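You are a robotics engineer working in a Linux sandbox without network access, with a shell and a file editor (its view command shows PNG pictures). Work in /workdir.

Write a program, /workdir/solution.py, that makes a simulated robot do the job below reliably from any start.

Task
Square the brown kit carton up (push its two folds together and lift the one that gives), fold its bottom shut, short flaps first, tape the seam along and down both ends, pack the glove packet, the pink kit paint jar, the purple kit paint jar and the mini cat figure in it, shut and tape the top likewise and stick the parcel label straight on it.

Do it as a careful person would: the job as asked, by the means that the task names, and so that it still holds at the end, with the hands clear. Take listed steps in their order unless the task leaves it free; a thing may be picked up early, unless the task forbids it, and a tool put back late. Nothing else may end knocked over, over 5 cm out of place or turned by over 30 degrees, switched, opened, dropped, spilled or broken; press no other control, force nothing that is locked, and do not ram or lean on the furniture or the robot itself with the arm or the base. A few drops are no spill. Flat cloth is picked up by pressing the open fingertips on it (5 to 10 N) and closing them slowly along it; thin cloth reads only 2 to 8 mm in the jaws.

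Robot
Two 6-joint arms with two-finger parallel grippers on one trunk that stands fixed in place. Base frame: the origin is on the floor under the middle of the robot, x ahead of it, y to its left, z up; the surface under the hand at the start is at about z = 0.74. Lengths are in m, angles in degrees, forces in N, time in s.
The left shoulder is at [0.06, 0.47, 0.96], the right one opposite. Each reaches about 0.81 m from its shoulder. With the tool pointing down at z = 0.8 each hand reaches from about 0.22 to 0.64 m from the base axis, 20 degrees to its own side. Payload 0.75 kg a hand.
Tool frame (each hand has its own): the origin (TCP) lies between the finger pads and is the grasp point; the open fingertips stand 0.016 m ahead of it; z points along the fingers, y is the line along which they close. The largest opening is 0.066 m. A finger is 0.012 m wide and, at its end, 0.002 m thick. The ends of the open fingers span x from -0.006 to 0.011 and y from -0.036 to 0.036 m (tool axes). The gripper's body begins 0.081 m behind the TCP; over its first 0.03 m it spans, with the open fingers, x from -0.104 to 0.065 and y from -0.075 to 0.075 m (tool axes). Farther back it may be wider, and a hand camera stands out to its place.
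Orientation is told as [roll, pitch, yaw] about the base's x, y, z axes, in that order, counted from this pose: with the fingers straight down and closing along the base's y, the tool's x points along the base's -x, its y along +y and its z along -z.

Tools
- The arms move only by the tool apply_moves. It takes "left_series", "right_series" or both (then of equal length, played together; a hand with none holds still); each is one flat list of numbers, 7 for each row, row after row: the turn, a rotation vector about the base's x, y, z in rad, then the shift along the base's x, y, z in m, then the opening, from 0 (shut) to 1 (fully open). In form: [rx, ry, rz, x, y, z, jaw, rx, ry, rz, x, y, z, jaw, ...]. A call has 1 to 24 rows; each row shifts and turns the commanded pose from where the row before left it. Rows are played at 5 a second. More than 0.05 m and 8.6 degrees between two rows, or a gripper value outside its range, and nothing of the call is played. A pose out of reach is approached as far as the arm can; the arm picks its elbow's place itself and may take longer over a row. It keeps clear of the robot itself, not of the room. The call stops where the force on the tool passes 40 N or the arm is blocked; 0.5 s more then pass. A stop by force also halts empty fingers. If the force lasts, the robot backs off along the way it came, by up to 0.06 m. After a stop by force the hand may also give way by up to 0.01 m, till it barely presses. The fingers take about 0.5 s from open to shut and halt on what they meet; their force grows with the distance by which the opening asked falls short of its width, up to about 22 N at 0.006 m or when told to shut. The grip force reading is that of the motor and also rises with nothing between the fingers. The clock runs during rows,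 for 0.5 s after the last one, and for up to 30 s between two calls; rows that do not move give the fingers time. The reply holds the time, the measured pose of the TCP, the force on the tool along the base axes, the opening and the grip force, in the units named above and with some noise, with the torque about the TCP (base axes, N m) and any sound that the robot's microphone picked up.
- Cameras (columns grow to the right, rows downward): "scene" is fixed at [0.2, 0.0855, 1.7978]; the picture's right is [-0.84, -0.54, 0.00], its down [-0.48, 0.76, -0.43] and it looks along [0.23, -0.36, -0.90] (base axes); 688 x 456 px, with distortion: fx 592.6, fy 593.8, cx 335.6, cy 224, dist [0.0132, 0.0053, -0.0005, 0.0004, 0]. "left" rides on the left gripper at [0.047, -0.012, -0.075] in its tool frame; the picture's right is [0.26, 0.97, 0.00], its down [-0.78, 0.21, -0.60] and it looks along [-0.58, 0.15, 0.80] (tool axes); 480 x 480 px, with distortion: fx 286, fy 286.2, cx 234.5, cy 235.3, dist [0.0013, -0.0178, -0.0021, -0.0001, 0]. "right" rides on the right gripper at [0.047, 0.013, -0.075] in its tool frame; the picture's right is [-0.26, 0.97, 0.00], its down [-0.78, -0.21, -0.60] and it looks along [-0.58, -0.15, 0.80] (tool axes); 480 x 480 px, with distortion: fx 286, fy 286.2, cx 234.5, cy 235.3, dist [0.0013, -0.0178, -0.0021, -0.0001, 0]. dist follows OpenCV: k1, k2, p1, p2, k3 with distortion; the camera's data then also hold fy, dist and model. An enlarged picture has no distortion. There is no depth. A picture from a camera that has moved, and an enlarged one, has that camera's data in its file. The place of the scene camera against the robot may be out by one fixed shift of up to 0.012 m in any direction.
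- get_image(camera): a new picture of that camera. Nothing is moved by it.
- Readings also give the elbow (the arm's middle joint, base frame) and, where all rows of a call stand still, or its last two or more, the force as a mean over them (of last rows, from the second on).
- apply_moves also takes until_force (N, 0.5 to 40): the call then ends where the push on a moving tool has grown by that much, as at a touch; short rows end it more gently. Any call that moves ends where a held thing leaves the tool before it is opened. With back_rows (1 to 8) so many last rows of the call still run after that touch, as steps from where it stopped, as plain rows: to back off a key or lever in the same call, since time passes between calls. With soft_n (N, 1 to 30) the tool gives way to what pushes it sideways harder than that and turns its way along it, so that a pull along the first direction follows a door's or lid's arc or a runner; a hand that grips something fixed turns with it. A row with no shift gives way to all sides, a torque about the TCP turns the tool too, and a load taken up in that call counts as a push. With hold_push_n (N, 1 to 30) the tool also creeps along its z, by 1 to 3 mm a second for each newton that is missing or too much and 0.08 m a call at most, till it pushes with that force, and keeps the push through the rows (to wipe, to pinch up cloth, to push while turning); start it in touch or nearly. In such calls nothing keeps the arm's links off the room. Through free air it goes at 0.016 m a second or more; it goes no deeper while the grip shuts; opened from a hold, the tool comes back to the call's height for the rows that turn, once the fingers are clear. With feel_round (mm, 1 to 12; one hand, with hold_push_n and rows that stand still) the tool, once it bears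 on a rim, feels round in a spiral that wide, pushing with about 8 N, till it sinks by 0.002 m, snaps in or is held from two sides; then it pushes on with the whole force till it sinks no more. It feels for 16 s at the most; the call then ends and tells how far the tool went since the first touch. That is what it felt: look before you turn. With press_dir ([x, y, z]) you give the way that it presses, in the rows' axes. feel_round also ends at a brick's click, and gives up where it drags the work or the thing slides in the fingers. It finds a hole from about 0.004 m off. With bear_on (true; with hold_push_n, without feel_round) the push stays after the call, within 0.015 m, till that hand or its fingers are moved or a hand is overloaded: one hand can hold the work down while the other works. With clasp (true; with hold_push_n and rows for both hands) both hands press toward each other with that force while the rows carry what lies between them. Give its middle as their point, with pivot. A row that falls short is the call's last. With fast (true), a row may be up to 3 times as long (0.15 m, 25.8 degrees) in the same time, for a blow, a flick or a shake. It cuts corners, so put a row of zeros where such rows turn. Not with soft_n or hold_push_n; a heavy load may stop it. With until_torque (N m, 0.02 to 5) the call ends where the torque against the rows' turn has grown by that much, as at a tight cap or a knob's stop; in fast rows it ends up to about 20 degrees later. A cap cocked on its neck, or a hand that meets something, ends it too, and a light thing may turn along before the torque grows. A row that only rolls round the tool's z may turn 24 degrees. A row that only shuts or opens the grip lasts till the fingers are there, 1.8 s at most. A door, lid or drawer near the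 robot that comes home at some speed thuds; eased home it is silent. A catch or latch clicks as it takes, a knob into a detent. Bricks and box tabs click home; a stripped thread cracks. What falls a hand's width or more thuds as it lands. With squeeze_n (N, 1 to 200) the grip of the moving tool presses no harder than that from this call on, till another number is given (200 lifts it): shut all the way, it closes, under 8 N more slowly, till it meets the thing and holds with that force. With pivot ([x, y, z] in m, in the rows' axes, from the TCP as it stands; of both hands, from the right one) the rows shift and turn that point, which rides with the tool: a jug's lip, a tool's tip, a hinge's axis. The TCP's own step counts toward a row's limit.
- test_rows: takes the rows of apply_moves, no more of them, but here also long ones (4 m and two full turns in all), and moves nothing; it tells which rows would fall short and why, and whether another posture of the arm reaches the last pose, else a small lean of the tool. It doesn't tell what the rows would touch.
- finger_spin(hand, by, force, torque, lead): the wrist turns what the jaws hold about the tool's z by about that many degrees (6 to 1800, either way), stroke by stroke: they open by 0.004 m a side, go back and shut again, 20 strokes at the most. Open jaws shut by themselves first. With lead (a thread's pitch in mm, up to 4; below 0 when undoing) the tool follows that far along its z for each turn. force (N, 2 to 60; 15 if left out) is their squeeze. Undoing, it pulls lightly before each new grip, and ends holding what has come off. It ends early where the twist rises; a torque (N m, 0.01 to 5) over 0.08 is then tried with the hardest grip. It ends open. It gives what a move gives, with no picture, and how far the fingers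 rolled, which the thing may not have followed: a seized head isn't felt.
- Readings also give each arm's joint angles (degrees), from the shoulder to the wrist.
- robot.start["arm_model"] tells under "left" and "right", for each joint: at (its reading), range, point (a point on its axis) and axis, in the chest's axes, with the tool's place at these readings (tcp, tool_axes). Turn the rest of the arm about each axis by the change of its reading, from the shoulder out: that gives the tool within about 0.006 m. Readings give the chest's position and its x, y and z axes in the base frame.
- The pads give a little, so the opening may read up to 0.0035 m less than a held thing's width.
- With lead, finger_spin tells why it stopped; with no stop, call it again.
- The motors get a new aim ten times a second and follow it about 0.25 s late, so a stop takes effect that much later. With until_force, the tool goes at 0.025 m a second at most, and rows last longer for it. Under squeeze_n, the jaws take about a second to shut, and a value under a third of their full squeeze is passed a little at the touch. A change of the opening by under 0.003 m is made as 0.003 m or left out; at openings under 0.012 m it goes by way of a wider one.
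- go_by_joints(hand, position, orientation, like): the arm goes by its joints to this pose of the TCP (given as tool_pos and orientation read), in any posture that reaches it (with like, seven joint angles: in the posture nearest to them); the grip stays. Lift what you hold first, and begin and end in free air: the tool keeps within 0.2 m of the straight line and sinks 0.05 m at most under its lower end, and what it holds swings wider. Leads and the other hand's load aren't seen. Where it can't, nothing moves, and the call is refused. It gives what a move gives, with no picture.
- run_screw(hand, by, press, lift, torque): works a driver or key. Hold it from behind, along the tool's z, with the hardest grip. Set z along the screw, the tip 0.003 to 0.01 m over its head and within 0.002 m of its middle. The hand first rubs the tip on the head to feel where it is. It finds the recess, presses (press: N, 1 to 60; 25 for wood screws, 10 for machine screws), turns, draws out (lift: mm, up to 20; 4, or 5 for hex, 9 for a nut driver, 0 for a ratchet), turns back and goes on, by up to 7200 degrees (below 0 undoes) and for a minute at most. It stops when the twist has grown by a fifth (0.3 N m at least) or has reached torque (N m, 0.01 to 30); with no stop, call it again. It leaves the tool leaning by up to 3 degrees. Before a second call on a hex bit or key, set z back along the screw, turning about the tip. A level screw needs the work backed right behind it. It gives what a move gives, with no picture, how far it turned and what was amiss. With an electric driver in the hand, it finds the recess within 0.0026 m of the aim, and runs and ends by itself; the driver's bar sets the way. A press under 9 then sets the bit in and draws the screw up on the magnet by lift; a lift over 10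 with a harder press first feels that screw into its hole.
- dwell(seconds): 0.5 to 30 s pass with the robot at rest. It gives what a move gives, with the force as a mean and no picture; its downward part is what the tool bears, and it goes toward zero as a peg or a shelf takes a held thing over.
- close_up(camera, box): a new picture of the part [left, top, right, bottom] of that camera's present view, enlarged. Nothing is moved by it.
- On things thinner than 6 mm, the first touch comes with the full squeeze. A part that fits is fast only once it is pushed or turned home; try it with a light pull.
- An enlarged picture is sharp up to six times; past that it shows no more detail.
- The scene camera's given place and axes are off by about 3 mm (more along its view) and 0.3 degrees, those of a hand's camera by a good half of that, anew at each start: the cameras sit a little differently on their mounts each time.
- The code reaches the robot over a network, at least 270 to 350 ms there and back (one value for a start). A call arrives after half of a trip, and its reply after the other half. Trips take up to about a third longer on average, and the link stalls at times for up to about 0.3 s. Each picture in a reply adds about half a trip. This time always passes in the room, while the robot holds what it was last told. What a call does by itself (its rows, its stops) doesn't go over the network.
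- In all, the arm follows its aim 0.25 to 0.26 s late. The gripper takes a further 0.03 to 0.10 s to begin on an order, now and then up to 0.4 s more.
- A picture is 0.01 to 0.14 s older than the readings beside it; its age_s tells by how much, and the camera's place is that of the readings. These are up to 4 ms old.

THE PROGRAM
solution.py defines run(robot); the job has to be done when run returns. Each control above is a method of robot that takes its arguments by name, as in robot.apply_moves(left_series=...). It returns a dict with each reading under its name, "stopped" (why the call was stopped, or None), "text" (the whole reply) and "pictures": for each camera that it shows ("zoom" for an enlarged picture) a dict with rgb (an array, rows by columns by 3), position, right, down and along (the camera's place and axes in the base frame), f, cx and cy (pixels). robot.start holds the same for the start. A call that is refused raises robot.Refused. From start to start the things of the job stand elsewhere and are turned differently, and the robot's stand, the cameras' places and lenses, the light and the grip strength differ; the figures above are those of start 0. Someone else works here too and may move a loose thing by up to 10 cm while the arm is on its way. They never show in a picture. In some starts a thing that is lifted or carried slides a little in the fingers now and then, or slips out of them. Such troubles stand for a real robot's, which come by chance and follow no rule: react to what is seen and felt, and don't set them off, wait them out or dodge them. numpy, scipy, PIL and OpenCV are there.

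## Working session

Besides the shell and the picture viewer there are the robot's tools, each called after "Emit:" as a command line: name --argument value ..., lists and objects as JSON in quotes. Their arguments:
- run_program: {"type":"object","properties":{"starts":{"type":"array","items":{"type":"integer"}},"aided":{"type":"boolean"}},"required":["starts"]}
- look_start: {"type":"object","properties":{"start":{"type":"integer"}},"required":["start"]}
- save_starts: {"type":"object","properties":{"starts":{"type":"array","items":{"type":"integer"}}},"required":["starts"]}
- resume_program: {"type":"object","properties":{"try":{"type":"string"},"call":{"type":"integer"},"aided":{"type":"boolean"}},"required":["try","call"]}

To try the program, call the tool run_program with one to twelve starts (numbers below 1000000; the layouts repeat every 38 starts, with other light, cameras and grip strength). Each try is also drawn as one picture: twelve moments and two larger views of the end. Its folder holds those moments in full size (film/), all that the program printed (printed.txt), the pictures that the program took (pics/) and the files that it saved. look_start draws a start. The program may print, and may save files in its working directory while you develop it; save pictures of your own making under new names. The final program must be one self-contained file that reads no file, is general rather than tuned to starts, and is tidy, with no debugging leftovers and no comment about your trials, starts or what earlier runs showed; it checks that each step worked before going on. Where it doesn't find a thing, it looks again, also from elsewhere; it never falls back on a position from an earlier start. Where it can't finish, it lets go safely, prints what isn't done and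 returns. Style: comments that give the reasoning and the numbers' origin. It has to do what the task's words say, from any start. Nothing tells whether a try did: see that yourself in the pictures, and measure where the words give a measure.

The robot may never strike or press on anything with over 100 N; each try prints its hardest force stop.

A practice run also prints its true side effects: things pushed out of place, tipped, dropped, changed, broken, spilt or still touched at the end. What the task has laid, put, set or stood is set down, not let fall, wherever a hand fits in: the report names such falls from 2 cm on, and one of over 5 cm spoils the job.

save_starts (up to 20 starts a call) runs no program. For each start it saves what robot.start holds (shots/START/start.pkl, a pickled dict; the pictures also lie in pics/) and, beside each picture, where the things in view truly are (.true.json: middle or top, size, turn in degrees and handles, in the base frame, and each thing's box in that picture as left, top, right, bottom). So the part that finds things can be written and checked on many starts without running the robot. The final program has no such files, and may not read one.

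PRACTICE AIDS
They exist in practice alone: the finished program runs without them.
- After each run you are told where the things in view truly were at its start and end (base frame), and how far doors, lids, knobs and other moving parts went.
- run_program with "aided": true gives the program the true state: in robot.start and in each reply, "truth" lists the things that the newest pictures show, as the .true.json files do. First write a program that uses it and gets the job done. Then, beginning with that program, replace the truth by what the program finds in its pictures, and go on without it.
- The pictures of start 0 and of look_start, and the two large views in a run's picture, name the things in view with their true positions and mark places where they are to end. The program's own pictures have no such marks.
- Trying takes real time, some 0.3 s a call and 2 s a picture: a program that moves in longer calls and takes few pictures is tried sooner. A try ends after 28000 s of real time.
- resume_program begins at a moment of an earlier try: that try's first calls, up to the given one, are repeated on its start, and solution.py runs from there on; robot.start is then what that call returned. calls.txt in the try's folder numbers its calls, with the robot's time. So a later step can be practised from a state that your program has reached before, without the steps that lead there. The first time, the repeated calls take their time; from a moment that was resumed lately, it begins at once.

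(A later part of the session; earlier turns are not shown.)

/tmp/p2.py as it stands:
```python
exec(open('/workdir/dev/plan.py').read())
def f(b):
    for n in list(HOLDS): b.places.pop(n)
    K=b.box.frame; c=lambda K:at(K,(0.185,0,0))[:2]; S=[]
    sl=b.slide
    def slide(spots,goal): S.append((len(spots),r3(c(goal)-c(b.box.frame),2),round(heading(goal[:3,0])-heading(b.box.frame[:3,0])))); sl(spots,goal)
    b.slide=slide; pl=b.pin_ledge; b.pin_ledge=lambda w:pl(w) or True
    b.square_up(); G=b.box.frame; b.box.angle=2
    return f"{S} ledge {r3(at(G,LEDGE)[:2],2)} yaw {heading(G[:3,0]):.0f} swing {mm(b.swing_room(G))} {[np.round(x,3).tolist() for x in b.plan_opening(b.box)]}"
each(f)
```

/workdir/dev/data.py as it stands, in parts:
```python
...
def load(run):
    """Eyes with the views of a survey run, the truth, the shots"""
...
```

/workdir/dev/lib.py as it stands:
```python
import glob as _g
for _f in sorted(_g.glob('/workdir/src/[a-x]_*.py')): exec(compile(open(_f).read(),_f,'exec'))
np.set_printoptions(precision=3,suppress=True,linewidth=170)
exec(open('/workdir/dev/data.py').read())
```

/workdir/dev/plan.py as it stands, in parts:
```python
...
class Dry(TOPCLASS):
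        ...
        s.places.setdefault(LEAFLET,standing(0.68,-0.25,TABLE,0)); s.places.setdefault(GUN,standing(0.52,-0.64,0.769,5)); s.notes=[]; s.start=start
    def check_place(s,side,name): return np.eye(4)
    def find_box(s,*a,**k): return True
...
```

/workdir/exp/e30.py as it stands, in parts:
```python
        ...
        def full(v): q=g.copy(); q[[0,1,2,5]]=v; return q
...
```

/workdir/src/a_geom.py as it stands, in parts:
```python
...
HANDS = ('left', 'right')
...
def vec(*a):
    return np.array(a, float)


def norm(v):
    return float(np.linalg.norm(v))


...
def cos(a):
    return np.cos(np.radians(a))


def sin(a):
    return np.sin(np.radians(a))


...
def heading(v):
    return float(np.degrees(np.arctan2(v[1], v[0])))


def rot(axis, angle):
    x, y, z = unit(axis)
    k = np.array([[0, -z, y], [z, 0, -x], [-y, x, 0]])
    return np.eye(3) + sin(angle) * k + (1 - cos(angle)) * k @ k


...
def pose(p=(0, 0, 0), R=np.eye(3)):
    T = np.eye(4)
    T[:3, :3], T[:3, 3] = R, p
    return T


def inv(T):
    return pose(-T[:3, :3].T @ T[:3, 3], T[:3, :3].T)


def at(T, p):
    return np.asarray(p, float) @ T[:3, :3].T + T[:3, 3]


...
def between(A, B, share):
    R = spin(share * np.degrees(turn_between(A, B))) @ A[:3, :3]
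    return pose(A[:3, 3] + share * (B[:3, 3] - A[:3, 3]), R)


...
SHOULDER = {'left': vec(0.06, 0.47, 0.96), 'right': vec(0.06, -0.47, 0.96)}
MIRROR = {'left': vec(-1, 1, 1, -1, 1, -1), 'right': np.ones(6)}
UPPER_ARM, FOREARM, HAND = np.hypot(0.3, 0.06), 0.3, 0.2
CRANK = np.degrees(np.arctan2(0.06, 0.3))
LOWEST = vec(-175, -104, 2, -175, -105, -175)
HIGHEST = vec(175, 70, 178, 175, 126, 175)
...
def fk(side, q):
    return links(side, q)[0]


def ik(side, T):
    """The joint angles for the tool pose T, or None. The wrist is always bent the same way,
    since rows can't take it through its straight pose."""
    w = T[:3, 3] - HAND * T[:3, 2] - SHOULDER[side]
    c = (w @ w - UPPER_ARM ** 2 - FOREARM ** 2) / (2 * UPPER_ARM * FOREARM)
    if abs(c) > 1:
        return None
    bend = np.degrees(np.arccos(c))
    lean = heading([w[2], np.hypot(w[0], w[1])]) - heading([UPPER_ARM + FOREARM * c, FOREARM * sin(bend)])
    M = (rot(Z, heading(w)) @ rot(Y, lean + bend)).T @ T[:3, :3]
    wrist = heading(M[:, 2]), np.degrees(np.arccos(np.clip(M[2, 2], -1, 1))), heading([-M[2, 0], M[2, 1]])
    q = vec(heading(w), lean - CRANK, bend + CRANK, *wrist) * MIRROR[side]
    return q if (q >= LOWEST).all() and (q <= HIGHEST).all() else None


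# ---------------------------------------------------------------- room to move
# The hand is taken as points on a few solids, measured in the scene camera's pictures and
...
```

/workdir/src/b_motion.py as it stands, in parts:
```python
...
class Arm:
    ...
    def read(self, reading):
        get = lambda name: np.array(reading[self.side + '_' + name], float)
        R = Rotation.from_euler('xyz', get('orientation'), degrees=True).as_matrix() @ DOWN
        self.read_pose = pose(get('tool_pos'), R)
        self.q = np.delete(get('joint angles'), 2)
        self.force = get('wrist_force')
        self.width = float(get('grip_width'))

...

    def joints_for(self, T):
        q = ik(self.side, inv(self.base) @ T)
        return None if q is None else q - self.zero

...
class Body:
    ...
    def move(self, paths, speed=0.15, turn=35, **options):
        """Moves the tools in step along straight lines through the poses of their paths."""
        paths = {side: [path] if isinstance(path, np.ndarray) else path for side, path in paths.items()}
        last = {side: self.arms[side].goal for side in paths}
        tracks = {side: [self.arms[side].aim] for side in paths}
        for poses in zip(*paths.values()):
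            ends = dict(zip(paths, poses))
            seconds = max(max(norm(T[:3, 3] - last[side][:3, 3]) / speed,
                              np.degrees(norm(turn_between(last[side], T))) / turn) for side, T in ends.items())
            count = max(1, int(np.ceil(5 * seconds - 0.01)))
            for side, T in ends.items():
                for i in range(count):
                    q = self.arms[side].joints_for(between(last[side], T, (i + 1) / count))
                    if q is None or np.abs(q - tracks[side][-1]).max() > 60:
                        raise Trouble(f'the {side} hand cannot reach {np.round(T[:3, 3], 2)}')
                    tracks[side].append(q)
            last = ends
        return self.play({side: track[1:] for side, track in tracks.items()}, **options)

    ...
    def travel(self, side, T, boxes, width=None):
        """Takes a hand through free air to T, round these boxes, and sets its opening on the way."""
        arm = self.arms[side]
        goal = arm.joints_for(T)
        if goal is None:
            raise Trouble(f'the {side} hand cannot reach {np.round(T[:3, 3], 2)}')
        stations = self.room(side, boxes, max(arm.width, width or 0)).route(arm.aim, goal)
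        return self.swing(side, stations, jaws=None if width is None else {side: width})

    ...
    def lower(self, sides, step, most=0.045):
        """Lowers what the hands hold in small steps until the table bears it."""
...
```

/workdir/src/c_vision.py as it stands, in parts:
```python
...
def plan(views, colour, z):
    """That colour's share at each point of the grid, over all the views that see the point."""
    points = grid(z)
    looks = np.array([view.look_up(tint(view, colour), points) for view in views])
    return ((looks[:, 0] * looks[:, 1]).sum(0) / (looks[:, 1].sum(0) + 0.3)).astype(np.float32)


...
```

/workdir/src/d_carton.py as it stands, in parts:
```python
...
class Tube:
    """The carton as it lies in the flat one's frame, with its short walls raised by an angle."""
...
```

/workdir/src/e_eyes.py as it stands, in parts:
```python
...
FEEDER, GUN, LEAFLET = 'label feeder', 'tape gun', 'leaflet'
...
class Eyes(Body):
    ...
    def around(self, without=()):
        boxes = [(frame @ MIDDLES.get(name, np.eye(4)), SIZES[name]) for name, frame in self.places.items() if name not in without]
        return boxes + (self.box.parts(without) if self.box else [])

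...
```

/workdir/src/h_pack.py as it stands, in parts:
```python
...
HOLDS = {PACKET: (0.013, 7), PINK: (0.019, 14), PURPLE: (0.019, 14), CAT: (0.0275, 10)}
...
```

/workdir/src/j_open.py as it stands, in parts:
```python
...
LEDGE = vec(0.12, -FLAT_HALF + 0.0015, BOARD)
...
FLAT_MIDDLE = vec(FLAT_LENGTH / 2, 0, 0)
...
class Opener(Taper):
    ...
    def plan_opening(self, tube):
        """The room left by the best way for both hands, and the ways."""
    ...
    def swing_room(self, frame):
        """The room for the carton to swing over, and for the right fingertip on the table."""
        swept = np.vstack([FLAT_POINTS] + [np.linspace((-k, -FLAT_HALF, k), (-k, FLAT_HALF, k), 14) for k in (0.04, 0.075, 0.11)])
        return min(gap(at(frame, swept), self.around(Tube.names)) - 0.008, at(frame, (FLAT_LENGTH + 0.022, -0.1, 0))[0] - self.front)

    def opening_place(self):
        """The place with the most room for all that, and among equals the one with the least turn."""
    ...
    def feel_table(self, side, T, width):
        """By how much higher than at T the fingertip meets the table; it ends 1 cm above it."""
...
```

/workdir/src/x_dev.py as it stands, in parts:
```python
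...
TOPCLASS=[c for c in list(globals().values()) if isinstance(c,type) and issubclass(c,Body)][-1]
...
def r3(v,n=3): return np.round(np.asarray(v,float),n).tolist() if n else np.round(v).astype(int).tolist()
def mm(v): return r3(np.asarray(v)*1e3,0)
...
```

```bash
cd /workdir; python3 - <<'E'
import re
p='src/a_geom.py'; s=open(p).read()
a=s.index('def ik(side, T):'); b=s.index('# ---------------------------------------------------------------- room to move')
s=s[:a]+'''def ik(side, T, give=1e-6):
    """The joint angles for the tool pose T, or None if the arm would miss it by more than give.
    The wrist is always bent the same way, since rows can't take it through its straight pose."""
    w = T[:3, 3] - HAND * T[:3, 2] - SHOULDER[side]
    out = np.hypot(w[0], w[1])
    c = np.clip((w @ w - UPPER_ARM ** 2 - FOREARM ** 2) / (2 * UPPER_ARM * FOREARM), -1, 0.97)
    lean = heading([w[2], out]) - heading([UPPER_ARM + FOREARM * c, FOREARM * np.sqrt(1 - c * c)])
    lean = min(lean, HIGHEST[1] + CRANK - 1e-6)
    fore = vec(w[2] - UPPER_ARM * cos(lean), out - UPPER_ARM * sin(lean))
    pitch = heading(fore) % 360
    M = (rot(Z, heading(w)) @ rot(Y, pitch)).T @ T[:3, :3]
    wrist = heading(M[:, 2]), np.degrees(np.arccos(np.clip(M[2, 2], -1, 1))), heading([-M[2, 0], M[2, 1]])
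    q = vec(heading(w), lean - CRANK, pitch - lean + CRANK, *wrist) * MIRROR[side]
    return q if abs(norm(fore) - FOREARM) < give and (q >= LOWEST).all() and (q <= HIGHEST).all() else None


'''+s[b:]
open(p,'w').write(s)
p='src/b_motion.py'; s=open(p).read()
s=s.replace('''    def joints_for(self, T):
        q = ik(self.side, inv(self.base) @ T)''','''    def joints_for(self, T, give=1e-6):
        q = ik(self.side, inv(self.base) @ T, give)''')
s=s.replace("q = self.arms[side].joints_for(between(last[side], T, (i + 1) / count))","q = self.arms[side].joints_for(between(last[side], T, (i + 1) / count), 0.01)")
s=s.replace("        goal = arm.joints_for(T)\n","        goal = arm.joints_for(T, 0.005)\n")
open(p,'w').write(s)
p='dev/plan.py'; s=open(p).read()
s=s.replace("    def check_place(s,side,name)","    def lower(s,*a,**k): pass\n    def feel_table(s,*a): TOPCLASS.feel_table(s,*a); return 0\n    def check_place(s,side,name)")
open(p,'w').write(s)
E
cat > /tmp/t.py <<'E'
exec(open('/workdir/dev/lib.py').read())
rng=np.random.default_rng(0); n=0;bad=0
for i in range(3000):
    q=rng.uniform(LOWEST,HIGHEST); q[4]=abs(q[4]); q[2]=max(q[2],30); q[1]=max(q[1],-30)
    for h in HANDS:
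        T=fk(h,q); p=ik(h,T)
        if p is None or np.abs(fk(h,p)-T).max()>1e-5: bad+=1; last=q
print(bad,last if bad else '')
E
python3 /tmp/t.py; OMP_NUM_THREADS=1 timeout 560 python3 /tmp/p2.py
```

```text
90 [-80.227 -30.     38.446  -2.412  11.02  -64.037]
0 slide.r30 slide.l29 slide.r30 slide.r30 [(1, [0.0, 0.05], 0), (2, [-0.0, -0.0], -22), (1, [0.05, -0.02], 0)] ledge [0.36, -0.16] yaw -115 swing 17 [0.012, [44, 30, 1], [36, 15, 1]] [50 calls 285 rows 3s]
1 slide.r30 [(1, [0.01, 0.08], 0)] ledge [0.38, -0.11] yaw -112 swing 30 [0.015, [44, 20, 1], [36, 15, 1]] [37 calls 203 rows 1s]
2 slide.r30 slide.l29 slide.r30 [(1, [-0.01, 0.01], 0), (2, [0.02, 0.03], -20)] ledge [0.36, -0.11] yaw -87 swing 28 [0.015, [44, 30, 1], [36, 0, 1]] [44 calls 258 rows 3s]
3 slide.r30 slide.l30 slide.r29 slide.r28 slide.r28 slide.r28 slide.r28 slide.r28 slide.r28 slide.r28 TROUBLE the carton does not open in square_up [62 calls 343 rows 3s]
4  [] ledge [0.35, -0.13] yaw -118 swing 20 [0.015, [44, 0, 1], [36, 15, 1]] [30 calls 164 rows 0s]
5 slide.l30 slide.r30 [(2, [0.04, 0.01], -11)] ledge [0.36, -0.13] yaw -101 swing 27 [0.015, [44, 20, 1], [36, 15, 1]] [38 calls 233 rows 2s]
6 slide.r30 [(1, [0.09, -0.13], 0)] ledge [0.37, -0.11] yaw -108 swing 27 [0.015, [44, 20, 1], [36, 15, 1]] [37 calls 214 rows 1s]
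7 slide.r30 slide.l30 slide.r30 slide.r30 [(1, [0.02, 0.1], 0), (2, [0.0, -0.0], -30), (1, [0.0, -0.05], 0)] ledge [0.36, -0.18] yaw -108 swing 27 [0.012, [44, 40, 1], [36, 15, 1]] [50 calls 292 rows 4s]
8 slide.r30 slide.l30 slide.r30 slide.r30 [(1, [-0.01, 0.1], 0), (2, [0.0, -0.0], -30), (1, [0.03, -0.05], 0)] ledge [0.37, -0.18] yaw -108 swing 23 [0.012, [44, 40, 1], [36, 15, 1]] [50 calls 292 rows 2s]
9 slide.r30 [(1, [0.04, -0.0], 0)] ledge [0.36, -0.14] yaw -105 swing 27 [0.015, [44, 20, 1], [36, 15, 1]] [37 calls 194 rows 1s]
10  [] ledge [0.34, -0.12] yaw -110 swing 16 [0.009, [40, 20, 1], [36, 15, 1]] [30 calls 164 rows 0s]
11 slide.l26 slide.r30 [(2, [0.07, 0.04], -20)] ledge [0.34, -0.13] yaw -108 swing 27 [0.009, [40, 20, 1], [36, 15, 1]] [38 calls 246 rows 2s]
12 slide.r30 [(1, [0.04, -0.01], 0)] ledge [0.37, -0.14] yaw -103 swing 25 [0.015, [44, 30, 1], [36, 15, 1]] [37 calls 200 rows 1s]
13 slide.r30 [(1, [0.02, 0.0], 0)] ledge [0.36, -0.11] yaw -112 swing 26 [0.015, [44, 0, 1], [36, 15, 1]] [37 calls 193 rows 1s]
14 slide.r30 slide.l29 slide.r30 [(1, [-0.03, 0.04], 0), (2, [0.0, 0.0], -18)] ledge [0.34, -0.14] yaw -108 swing 18 [0.009, [40, 20, 1], [36, 15, 1]] [43 calls 247 rows 2s]
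15 slide.r30 slide.l29 slide.r30 [(1, [0.01, 0.11], 0), (2, [0.0, 0.0], -8)] ledge [0.34, -0.14] yaw -108 swing 10 [0.009, [40, 20, 1], [36, 15, 1]] [43 calls 233 rows 1s]
16 slide.l30 slide.r30 slide.r30 [(2, [0.11, 0.05], 24), (1, [0.03, -0.02], 0)] ledge [0.37, -0.1] yaw -94 swing 18 [0.015, [44, 30, 1], [36, 0, 1]] [45 calls 262 rows 2s]
17 slide.r30 slide.l17 slide.r30 slide.r30 [(1, [-0.03, 0.02], 0), (2, [0.0, 0.0], -37), (1, [0.05, -0.05], 0)] ledge [0.36, -0.19] yaw -115 swing 10 [0.01, [44, 40, 1], [36, 15, 1]] [50 calls 275 rows 2s]
18 slide.r30 slide.l30 slide.r30 [(1, [-0.02, 0.06], 0), (2, [0.0, 0.0], -23)] ledge [0.36, -0.13] yaw -101 swing 27 [0.015, [44, 20, 1], [36, 15, 1]] [43 calls 248 rows 2s]
19 slide.r30 slide.l29 slide.r30 [(1, [-0.03, 0.04], 0), (2, [0.0, 0.0], -18)] ledge [0.34, -0.14] yaw -108 swing 18 [0.009, [40, 20, 1], [36, 15, 1]] [43 calls 247 rows 2s]
20  [] ledge [0.34, -0.12] yaw -104 swing 35 [0.008, [40, 30, 1], [36, 15, 1]] [30 calls 163 rows 0s]
21 slide.r30 slide.l15 slide.r30 slide.r30 [(1, [-0.04, 0.06], 0), (2, [0.0, -0.0], -54), (1, [-0.03, -0.05], 0)] ledge [0.36, -0.13] yaw -115 swing 21 [0.015, [44, 0, 1], [36, 15, 1]] [50 calls 296 rows 2s]
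22 slide.l29 slide.r30 [(2, [0.0, -0.0], -36)] ledge [0.36, -0.11] yaw -101 swing 32 [0.015, [44, 20, 1], [36, 15, 1]] [38 calls 243 rows 3s]
23 slide.r30 slide.l30 slide.r30 slide.r30 [(1, [-0.0, 0.02], 0), (2, [-0.0, 0.0], -17), (1, [0.05, -0.02], 0)] ledge [0.36, -0.18] yaw -108 swing 21 [0.012, [44, 40, 1], [36, 15, 1]] [50 calls 278 rows 2s]
24 slide.r30 [(1, [0.03, 0.07], 0)] ledge [0.37, -0.16] yaw -112 swing 17 [0.015, [44, 30, 1], [36, 15, 1]] [37 calls 203 rows 1s]
25 slide.r30 [(1, [0.1, -0.04], 0)] ledge [0.37, -0.11] yaw -89 swing 51 [0.015, [44, 30, 1], [36, 0, 1]] [37 calls 201 rows 1s]
26 slide.r30 [(1, [0.03, 0.06], 0)] ledge [0.36, -0.14] yaw -93 swing 27 [0.014, [44, 30, 1], [36, 0, 1]] [38 calls 204 rows 1s]
27 slide.r30 slide.l25 slide.r30 slide.r30 [(1, [-0.03, 0.08], 0), (2, [-0.0, 0.0], -25), (1, [0.05, -0.05], 0)] ledge [0.36, -0.19] yaw -115 swing 12 [0.01, [44, 40, 1], [36, 15, 1]] [50 calls 289 rows 2s]
28 slide.l22 slide.r30 slide.r30 slide.r30 slide.r30 slide.r30 slide.r30 slide.r30 slide.r30 TROUBLE the carton does not open in square_up [57 calls 305 rows 40s]
29 slide.r30 TROUBLE the left hand has no room at [ 0.35 -0.07  0.79] in square_up>bring_flat>slide>slide>best>best [5 calls 32 rows 3s]
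30 slide.r30 slide.l15 slide.r30 slide.r29 slide.r29 slide.r29 slide.r29 slide.r29 slide.r29 slide.r29 TROUBLE the carton does not open in square_up [62 calls 358 rows 8s]
31 slide.r30 slide.l16 slide.r30 slide.r30 [(1, [-0.02, 0.14], 0), (2, [0.0, 0.0], -33), (1, [0.08, -0.02], 0)] ledge [0.36, -0.16] yaw -94 swing 23 [0.011, [44, 40, 1], [36, 0, 1]] [50 calls 286 rows 4s]
32 slide.r30 slide.l29 slide.r30 slide.r30 [(1, [-0.11, 0.14], 0), (2, [0.0, 0.0], -29), (1, [0.03, -0.02], 0)] ledge [0.36, -0.16] yaw -101 swing 22 [0.012, [44, 30, 1], [36, 15, 1]] [50 calls 303 rows 5s]
33 slide.r30 slide.l29 slide.r30 slide.r30 [(1, [0.02, 0.05], 0), (2, [-0.0, 0.0], -24), (1, [0.05, -0.05], 0)] ledge [0.36, -0.19] yaw -115 swing 12 [0.01, [44, 40, 1], [36, 15, 1]] [50 calls 285 rows 2s]
34 slide.l14 slide.r30 slide.r30 slide.r30 slide.r30 slide.r30 slide.r30 slide.r30 slide.r30 TROUBLE the carton does not open in square_up [57 calls 320 rows 34s]
35  [] ledge [0.35, -0.12] yaw -90 swing 31 [0.011, [44, 30, 1], [36, 0, 1]] [30 calls 168 rows 0s]
36 slide.r30 [(1, [0.06, -0.02], 0)] ledge [0.36, -0.14] yaw -95 swing 27 [0.015, [44, 30, 1], [36, 0, 1]] [37 calls 195 rows 1s]
37 slide.r30 slide.l22 slide.r30 [(1, [-0.02, 0.14], 0), (2, [0.0, -0.05], -52)] ledge [0.33, -0.13] yaw -108 swing 25 [0.009, [44, 20, -1], [36, 15, 1]] [43 calls 269 rows 4s]
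```

```bash
cd /workdir; cat > /tmp/p3.py <<'E'
exec(open('/workdir/dev/plan.py').read())
ims=[]
for st in (3,28,29,30,34,17):
    b=Dry(st)
    for n in list(HOLDS): b.places.pop(n)
    im=np.full((520,600,3),255,np.uint8); px=lambda p:np.int32(np.c_[300-np.atleast_2d(p)[:,1]*600-60,560-np.atleast_2d(p)[:,0]*600])
    def rect(T,s,c): cv2.polylines(im,[px(at(T,np.array([[1,1,0],[1,-1,0],[-1,-1,0],[-1,1,0]])*np.array(s)/2))],True,c,1)
    for T,s in b.around(Tube.names): rect(T,s,(0,0,0))
    rect(b.box.frame@pose(FLAT_MIDDLE),(0.37,0.253,0),(200,200,200))
    G=b.opening_place(); rect(G@pose(FLAT_MIDDLE),(0.37,0.253,0),(0,0,255)); rect(G@pose((-0.055,0,0)),(0.11,0.253,0),(0,150,255))
    cv2.line(im,tuple(px(vec(b.front,1,0))[0]),tuple(px(vec(b.front,-1,0))[0]),(255,0,0))
    cv2.putText(im,str(st),(10,30),0,1,(0,0,0)); ims.append(im)
    print(st,r3(at(G,LEDGE)),round(heading(G[:3,0])),mm(b.swing_room(G)),b.plan_opening(Tube(G)),b.front,r3(b.places[LEAFLET][:3,3]),r3(b.places[FEEDER][:3,3]))
cv2.imwrite('v/a.png',np.vstack([np.hstack(ims[:3]),np.hstack(ims[3:])]))
E
OMP_NUM_THREADS=1 python3 /tmp/p3.py
```

```text
3 [0.381, -0.085, 0.743] -80 -3 (np.float64(0.014732510712755113), (44, 30, 1), (36, -15, 1)) 0.22400000000000006 [0.665, -0.233, 0.74] [0.515, -0.009, 0.815]
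28 [0.355, -0.085, 0.743] -115 -19 (0.015, (44, 0, 1), (36, 0, 1)) 0.22800000000000006 [0.66, -0.139, 0.74] [0.512, 0.186, 0.815]
29 [0.316, -0.16, 0.743] -101 25 (np.float64(0.0027512422450761413), (44, 30, -1), (36, 15, 1)) 0.224 [0.655, -0.349, 0.74] [0.431, 0.119, 0.815]
30 [0.355, -0.085, 0.743] -87 -19 (np.float64(0.014732510712755402), (44, 30, 1), (36, 0, 1)) 0.228 [0.622, -0.345, 0.74] [0.474, 0.006, 0.815]
34 [0.329, -0.085, 0.743] -94 11 (np.float64(0.0049280910515531184), (40, 40, 1), (36, 15, 1)) 0.23200000000000007 [0.6, -0.24, 0.74] [0.582, 0.225, 0.815]
17 [0.355, -0.19, 0.743] -115 10 (np.float64(0.009588030239654103), (44, 40, 1), (36, 15, 1)) 0.25 [0.68, -0.25, 0.74] [0.527, 0.053, 0.815]
```

View /workdir/v/a.png

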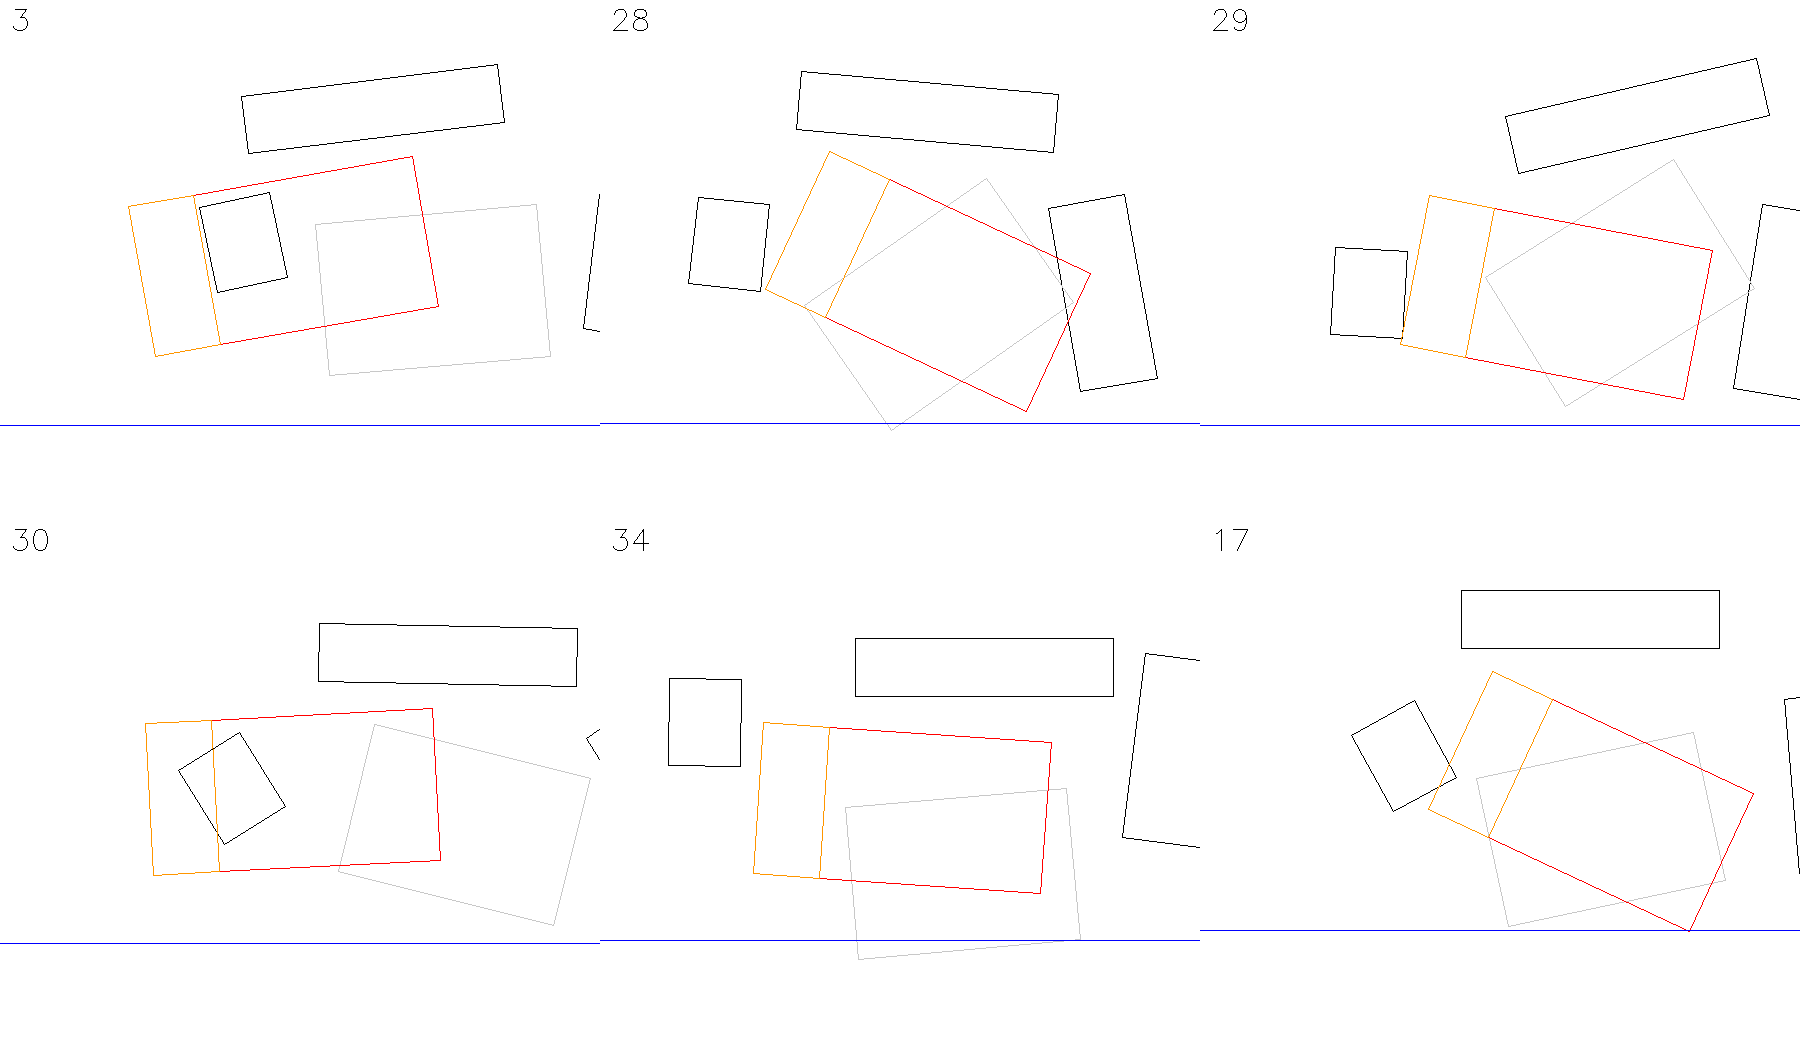

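```bash
cd /workdir; python3 - <<'E'
import json,glob
f=sorted(glob.glob('shots/30/**/*scene*.true.json',recursive=True))[0]
d=json.load(open(f))
for t in (d if isinstance(d,list) else d.get('things',d)):
    if 'flap' not in str(t.get('name')): print(t)
E
ls runs/080_start3 | grep -v shot_ | head -20; grep -n -i "feeder" runs/080_start3/*.txt | head
```

```text
{'name': 'brown kit carton', 'centre': [0.443, -0.301, 0.742], 'size': [0.22, 0.101, 0.004], 'yaw': -104.0, 'tilt': 0, 'foot_top_z': [0.74, 0.743], 'box': [323, 198, 401, 231]}
{'name': 'glove packet', 'centre': [0.321, 0.128, 0.753], 'size': [0.09, 0.048, 0.026], 'yaw': -11.0, 'tilt': 0, 'foot_top_z': [0.74, 0.766], 'box': [246, 318, 286, 369]}
{'name': 'brown kit carton inside', 'top': [0.4, -0.29, 0.818], 'size': [0.208, 0.138], 'yaw': -104.0}
{'name': 'kit paint jar', 'centre': [0.33, -0.113, 0.765], 'size': [0.048, 0.048, 0.05], 'yaw': -42.0, 'tilt': 0, 'foot_top_z': [0.74, 0.79], 'box': [337, 254, 360, 283]}
{'name': 'kit paint jar', 'centre': [0.531, 0.176, 0.765], 'size': [0.048, 0.048, 0.05], 'yaw': -106.0, 'tilt': 0, 'foot_top_z': [0.74, 0.79], 'box': [172, 272, 198, 301]}
{'name': 'mini cat figure', 'centre': [0.515, -0.133, 0.778], 'size': [0.048, 0.031, 0.077], 'yaw': -91.0, 'tilt': 0, 'foot_top_z': [0.74, 0.817]}
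{'name': 'parcel label', 'centre': [0.474, 0.006, 0.815], 'size': [0.076, 0.114, 0.0], 'yaw': -58.0, 'tilt': 0, 'foot_top_z': [0.814, 0.816], 'box': [231, 226, 293, 268]}
{'name': 'label feeder', 'centre': [0.496, 0.02, 0.777], 'size': [0.12, 0.118, 0.075], 'yaw': -58.0, 'tilt': 0, 'foot_top_z': [0.74, 0.815], 'box': [216, 217, 276, 289]}
{'name': 'brown kit carton back wall', 'centre': [0.405, -0.446, 0.751], 'moves': 'turns', 'axis': [-0.97, 0.25, 0.0], 'pivot': [0.378, -0.552, 0.749], 'now': 178.0, 'shut_open': [90.0, 0.0], 'box': [378, 142, 477, 204]}
{'name': 'brown kit carton left wall', 'centre': [0.452, -0.267, 0.748], 'moves': 'turns', 'axis': [-0.97, 0.25, 0.0], 'pivot': [0.433, -0.339, 0.749], 'now': 2.0, 'shut_open': [90.0, 0.0], 'box': [324, 175, 398, 229]}
calls.txt
ck_clear.pkl
ck_clear_table.pkl
ck_pressed.pkl
ck_survey.pkl
film
film.png
log.txt
pics
printed.txt
solution.py
```

```bash
cd /workdir; python3 - <<'E'
import cv2,glob
a=[cv2.imread(sorted(glob.glob(f'shots/{s}/**/*scene.png',recursive=True))[0]) for s in (30,3)]
import numpy as np
cv2.imwrite('v/a.png',np.hstack(a))
E
```

```text
(no output)
```

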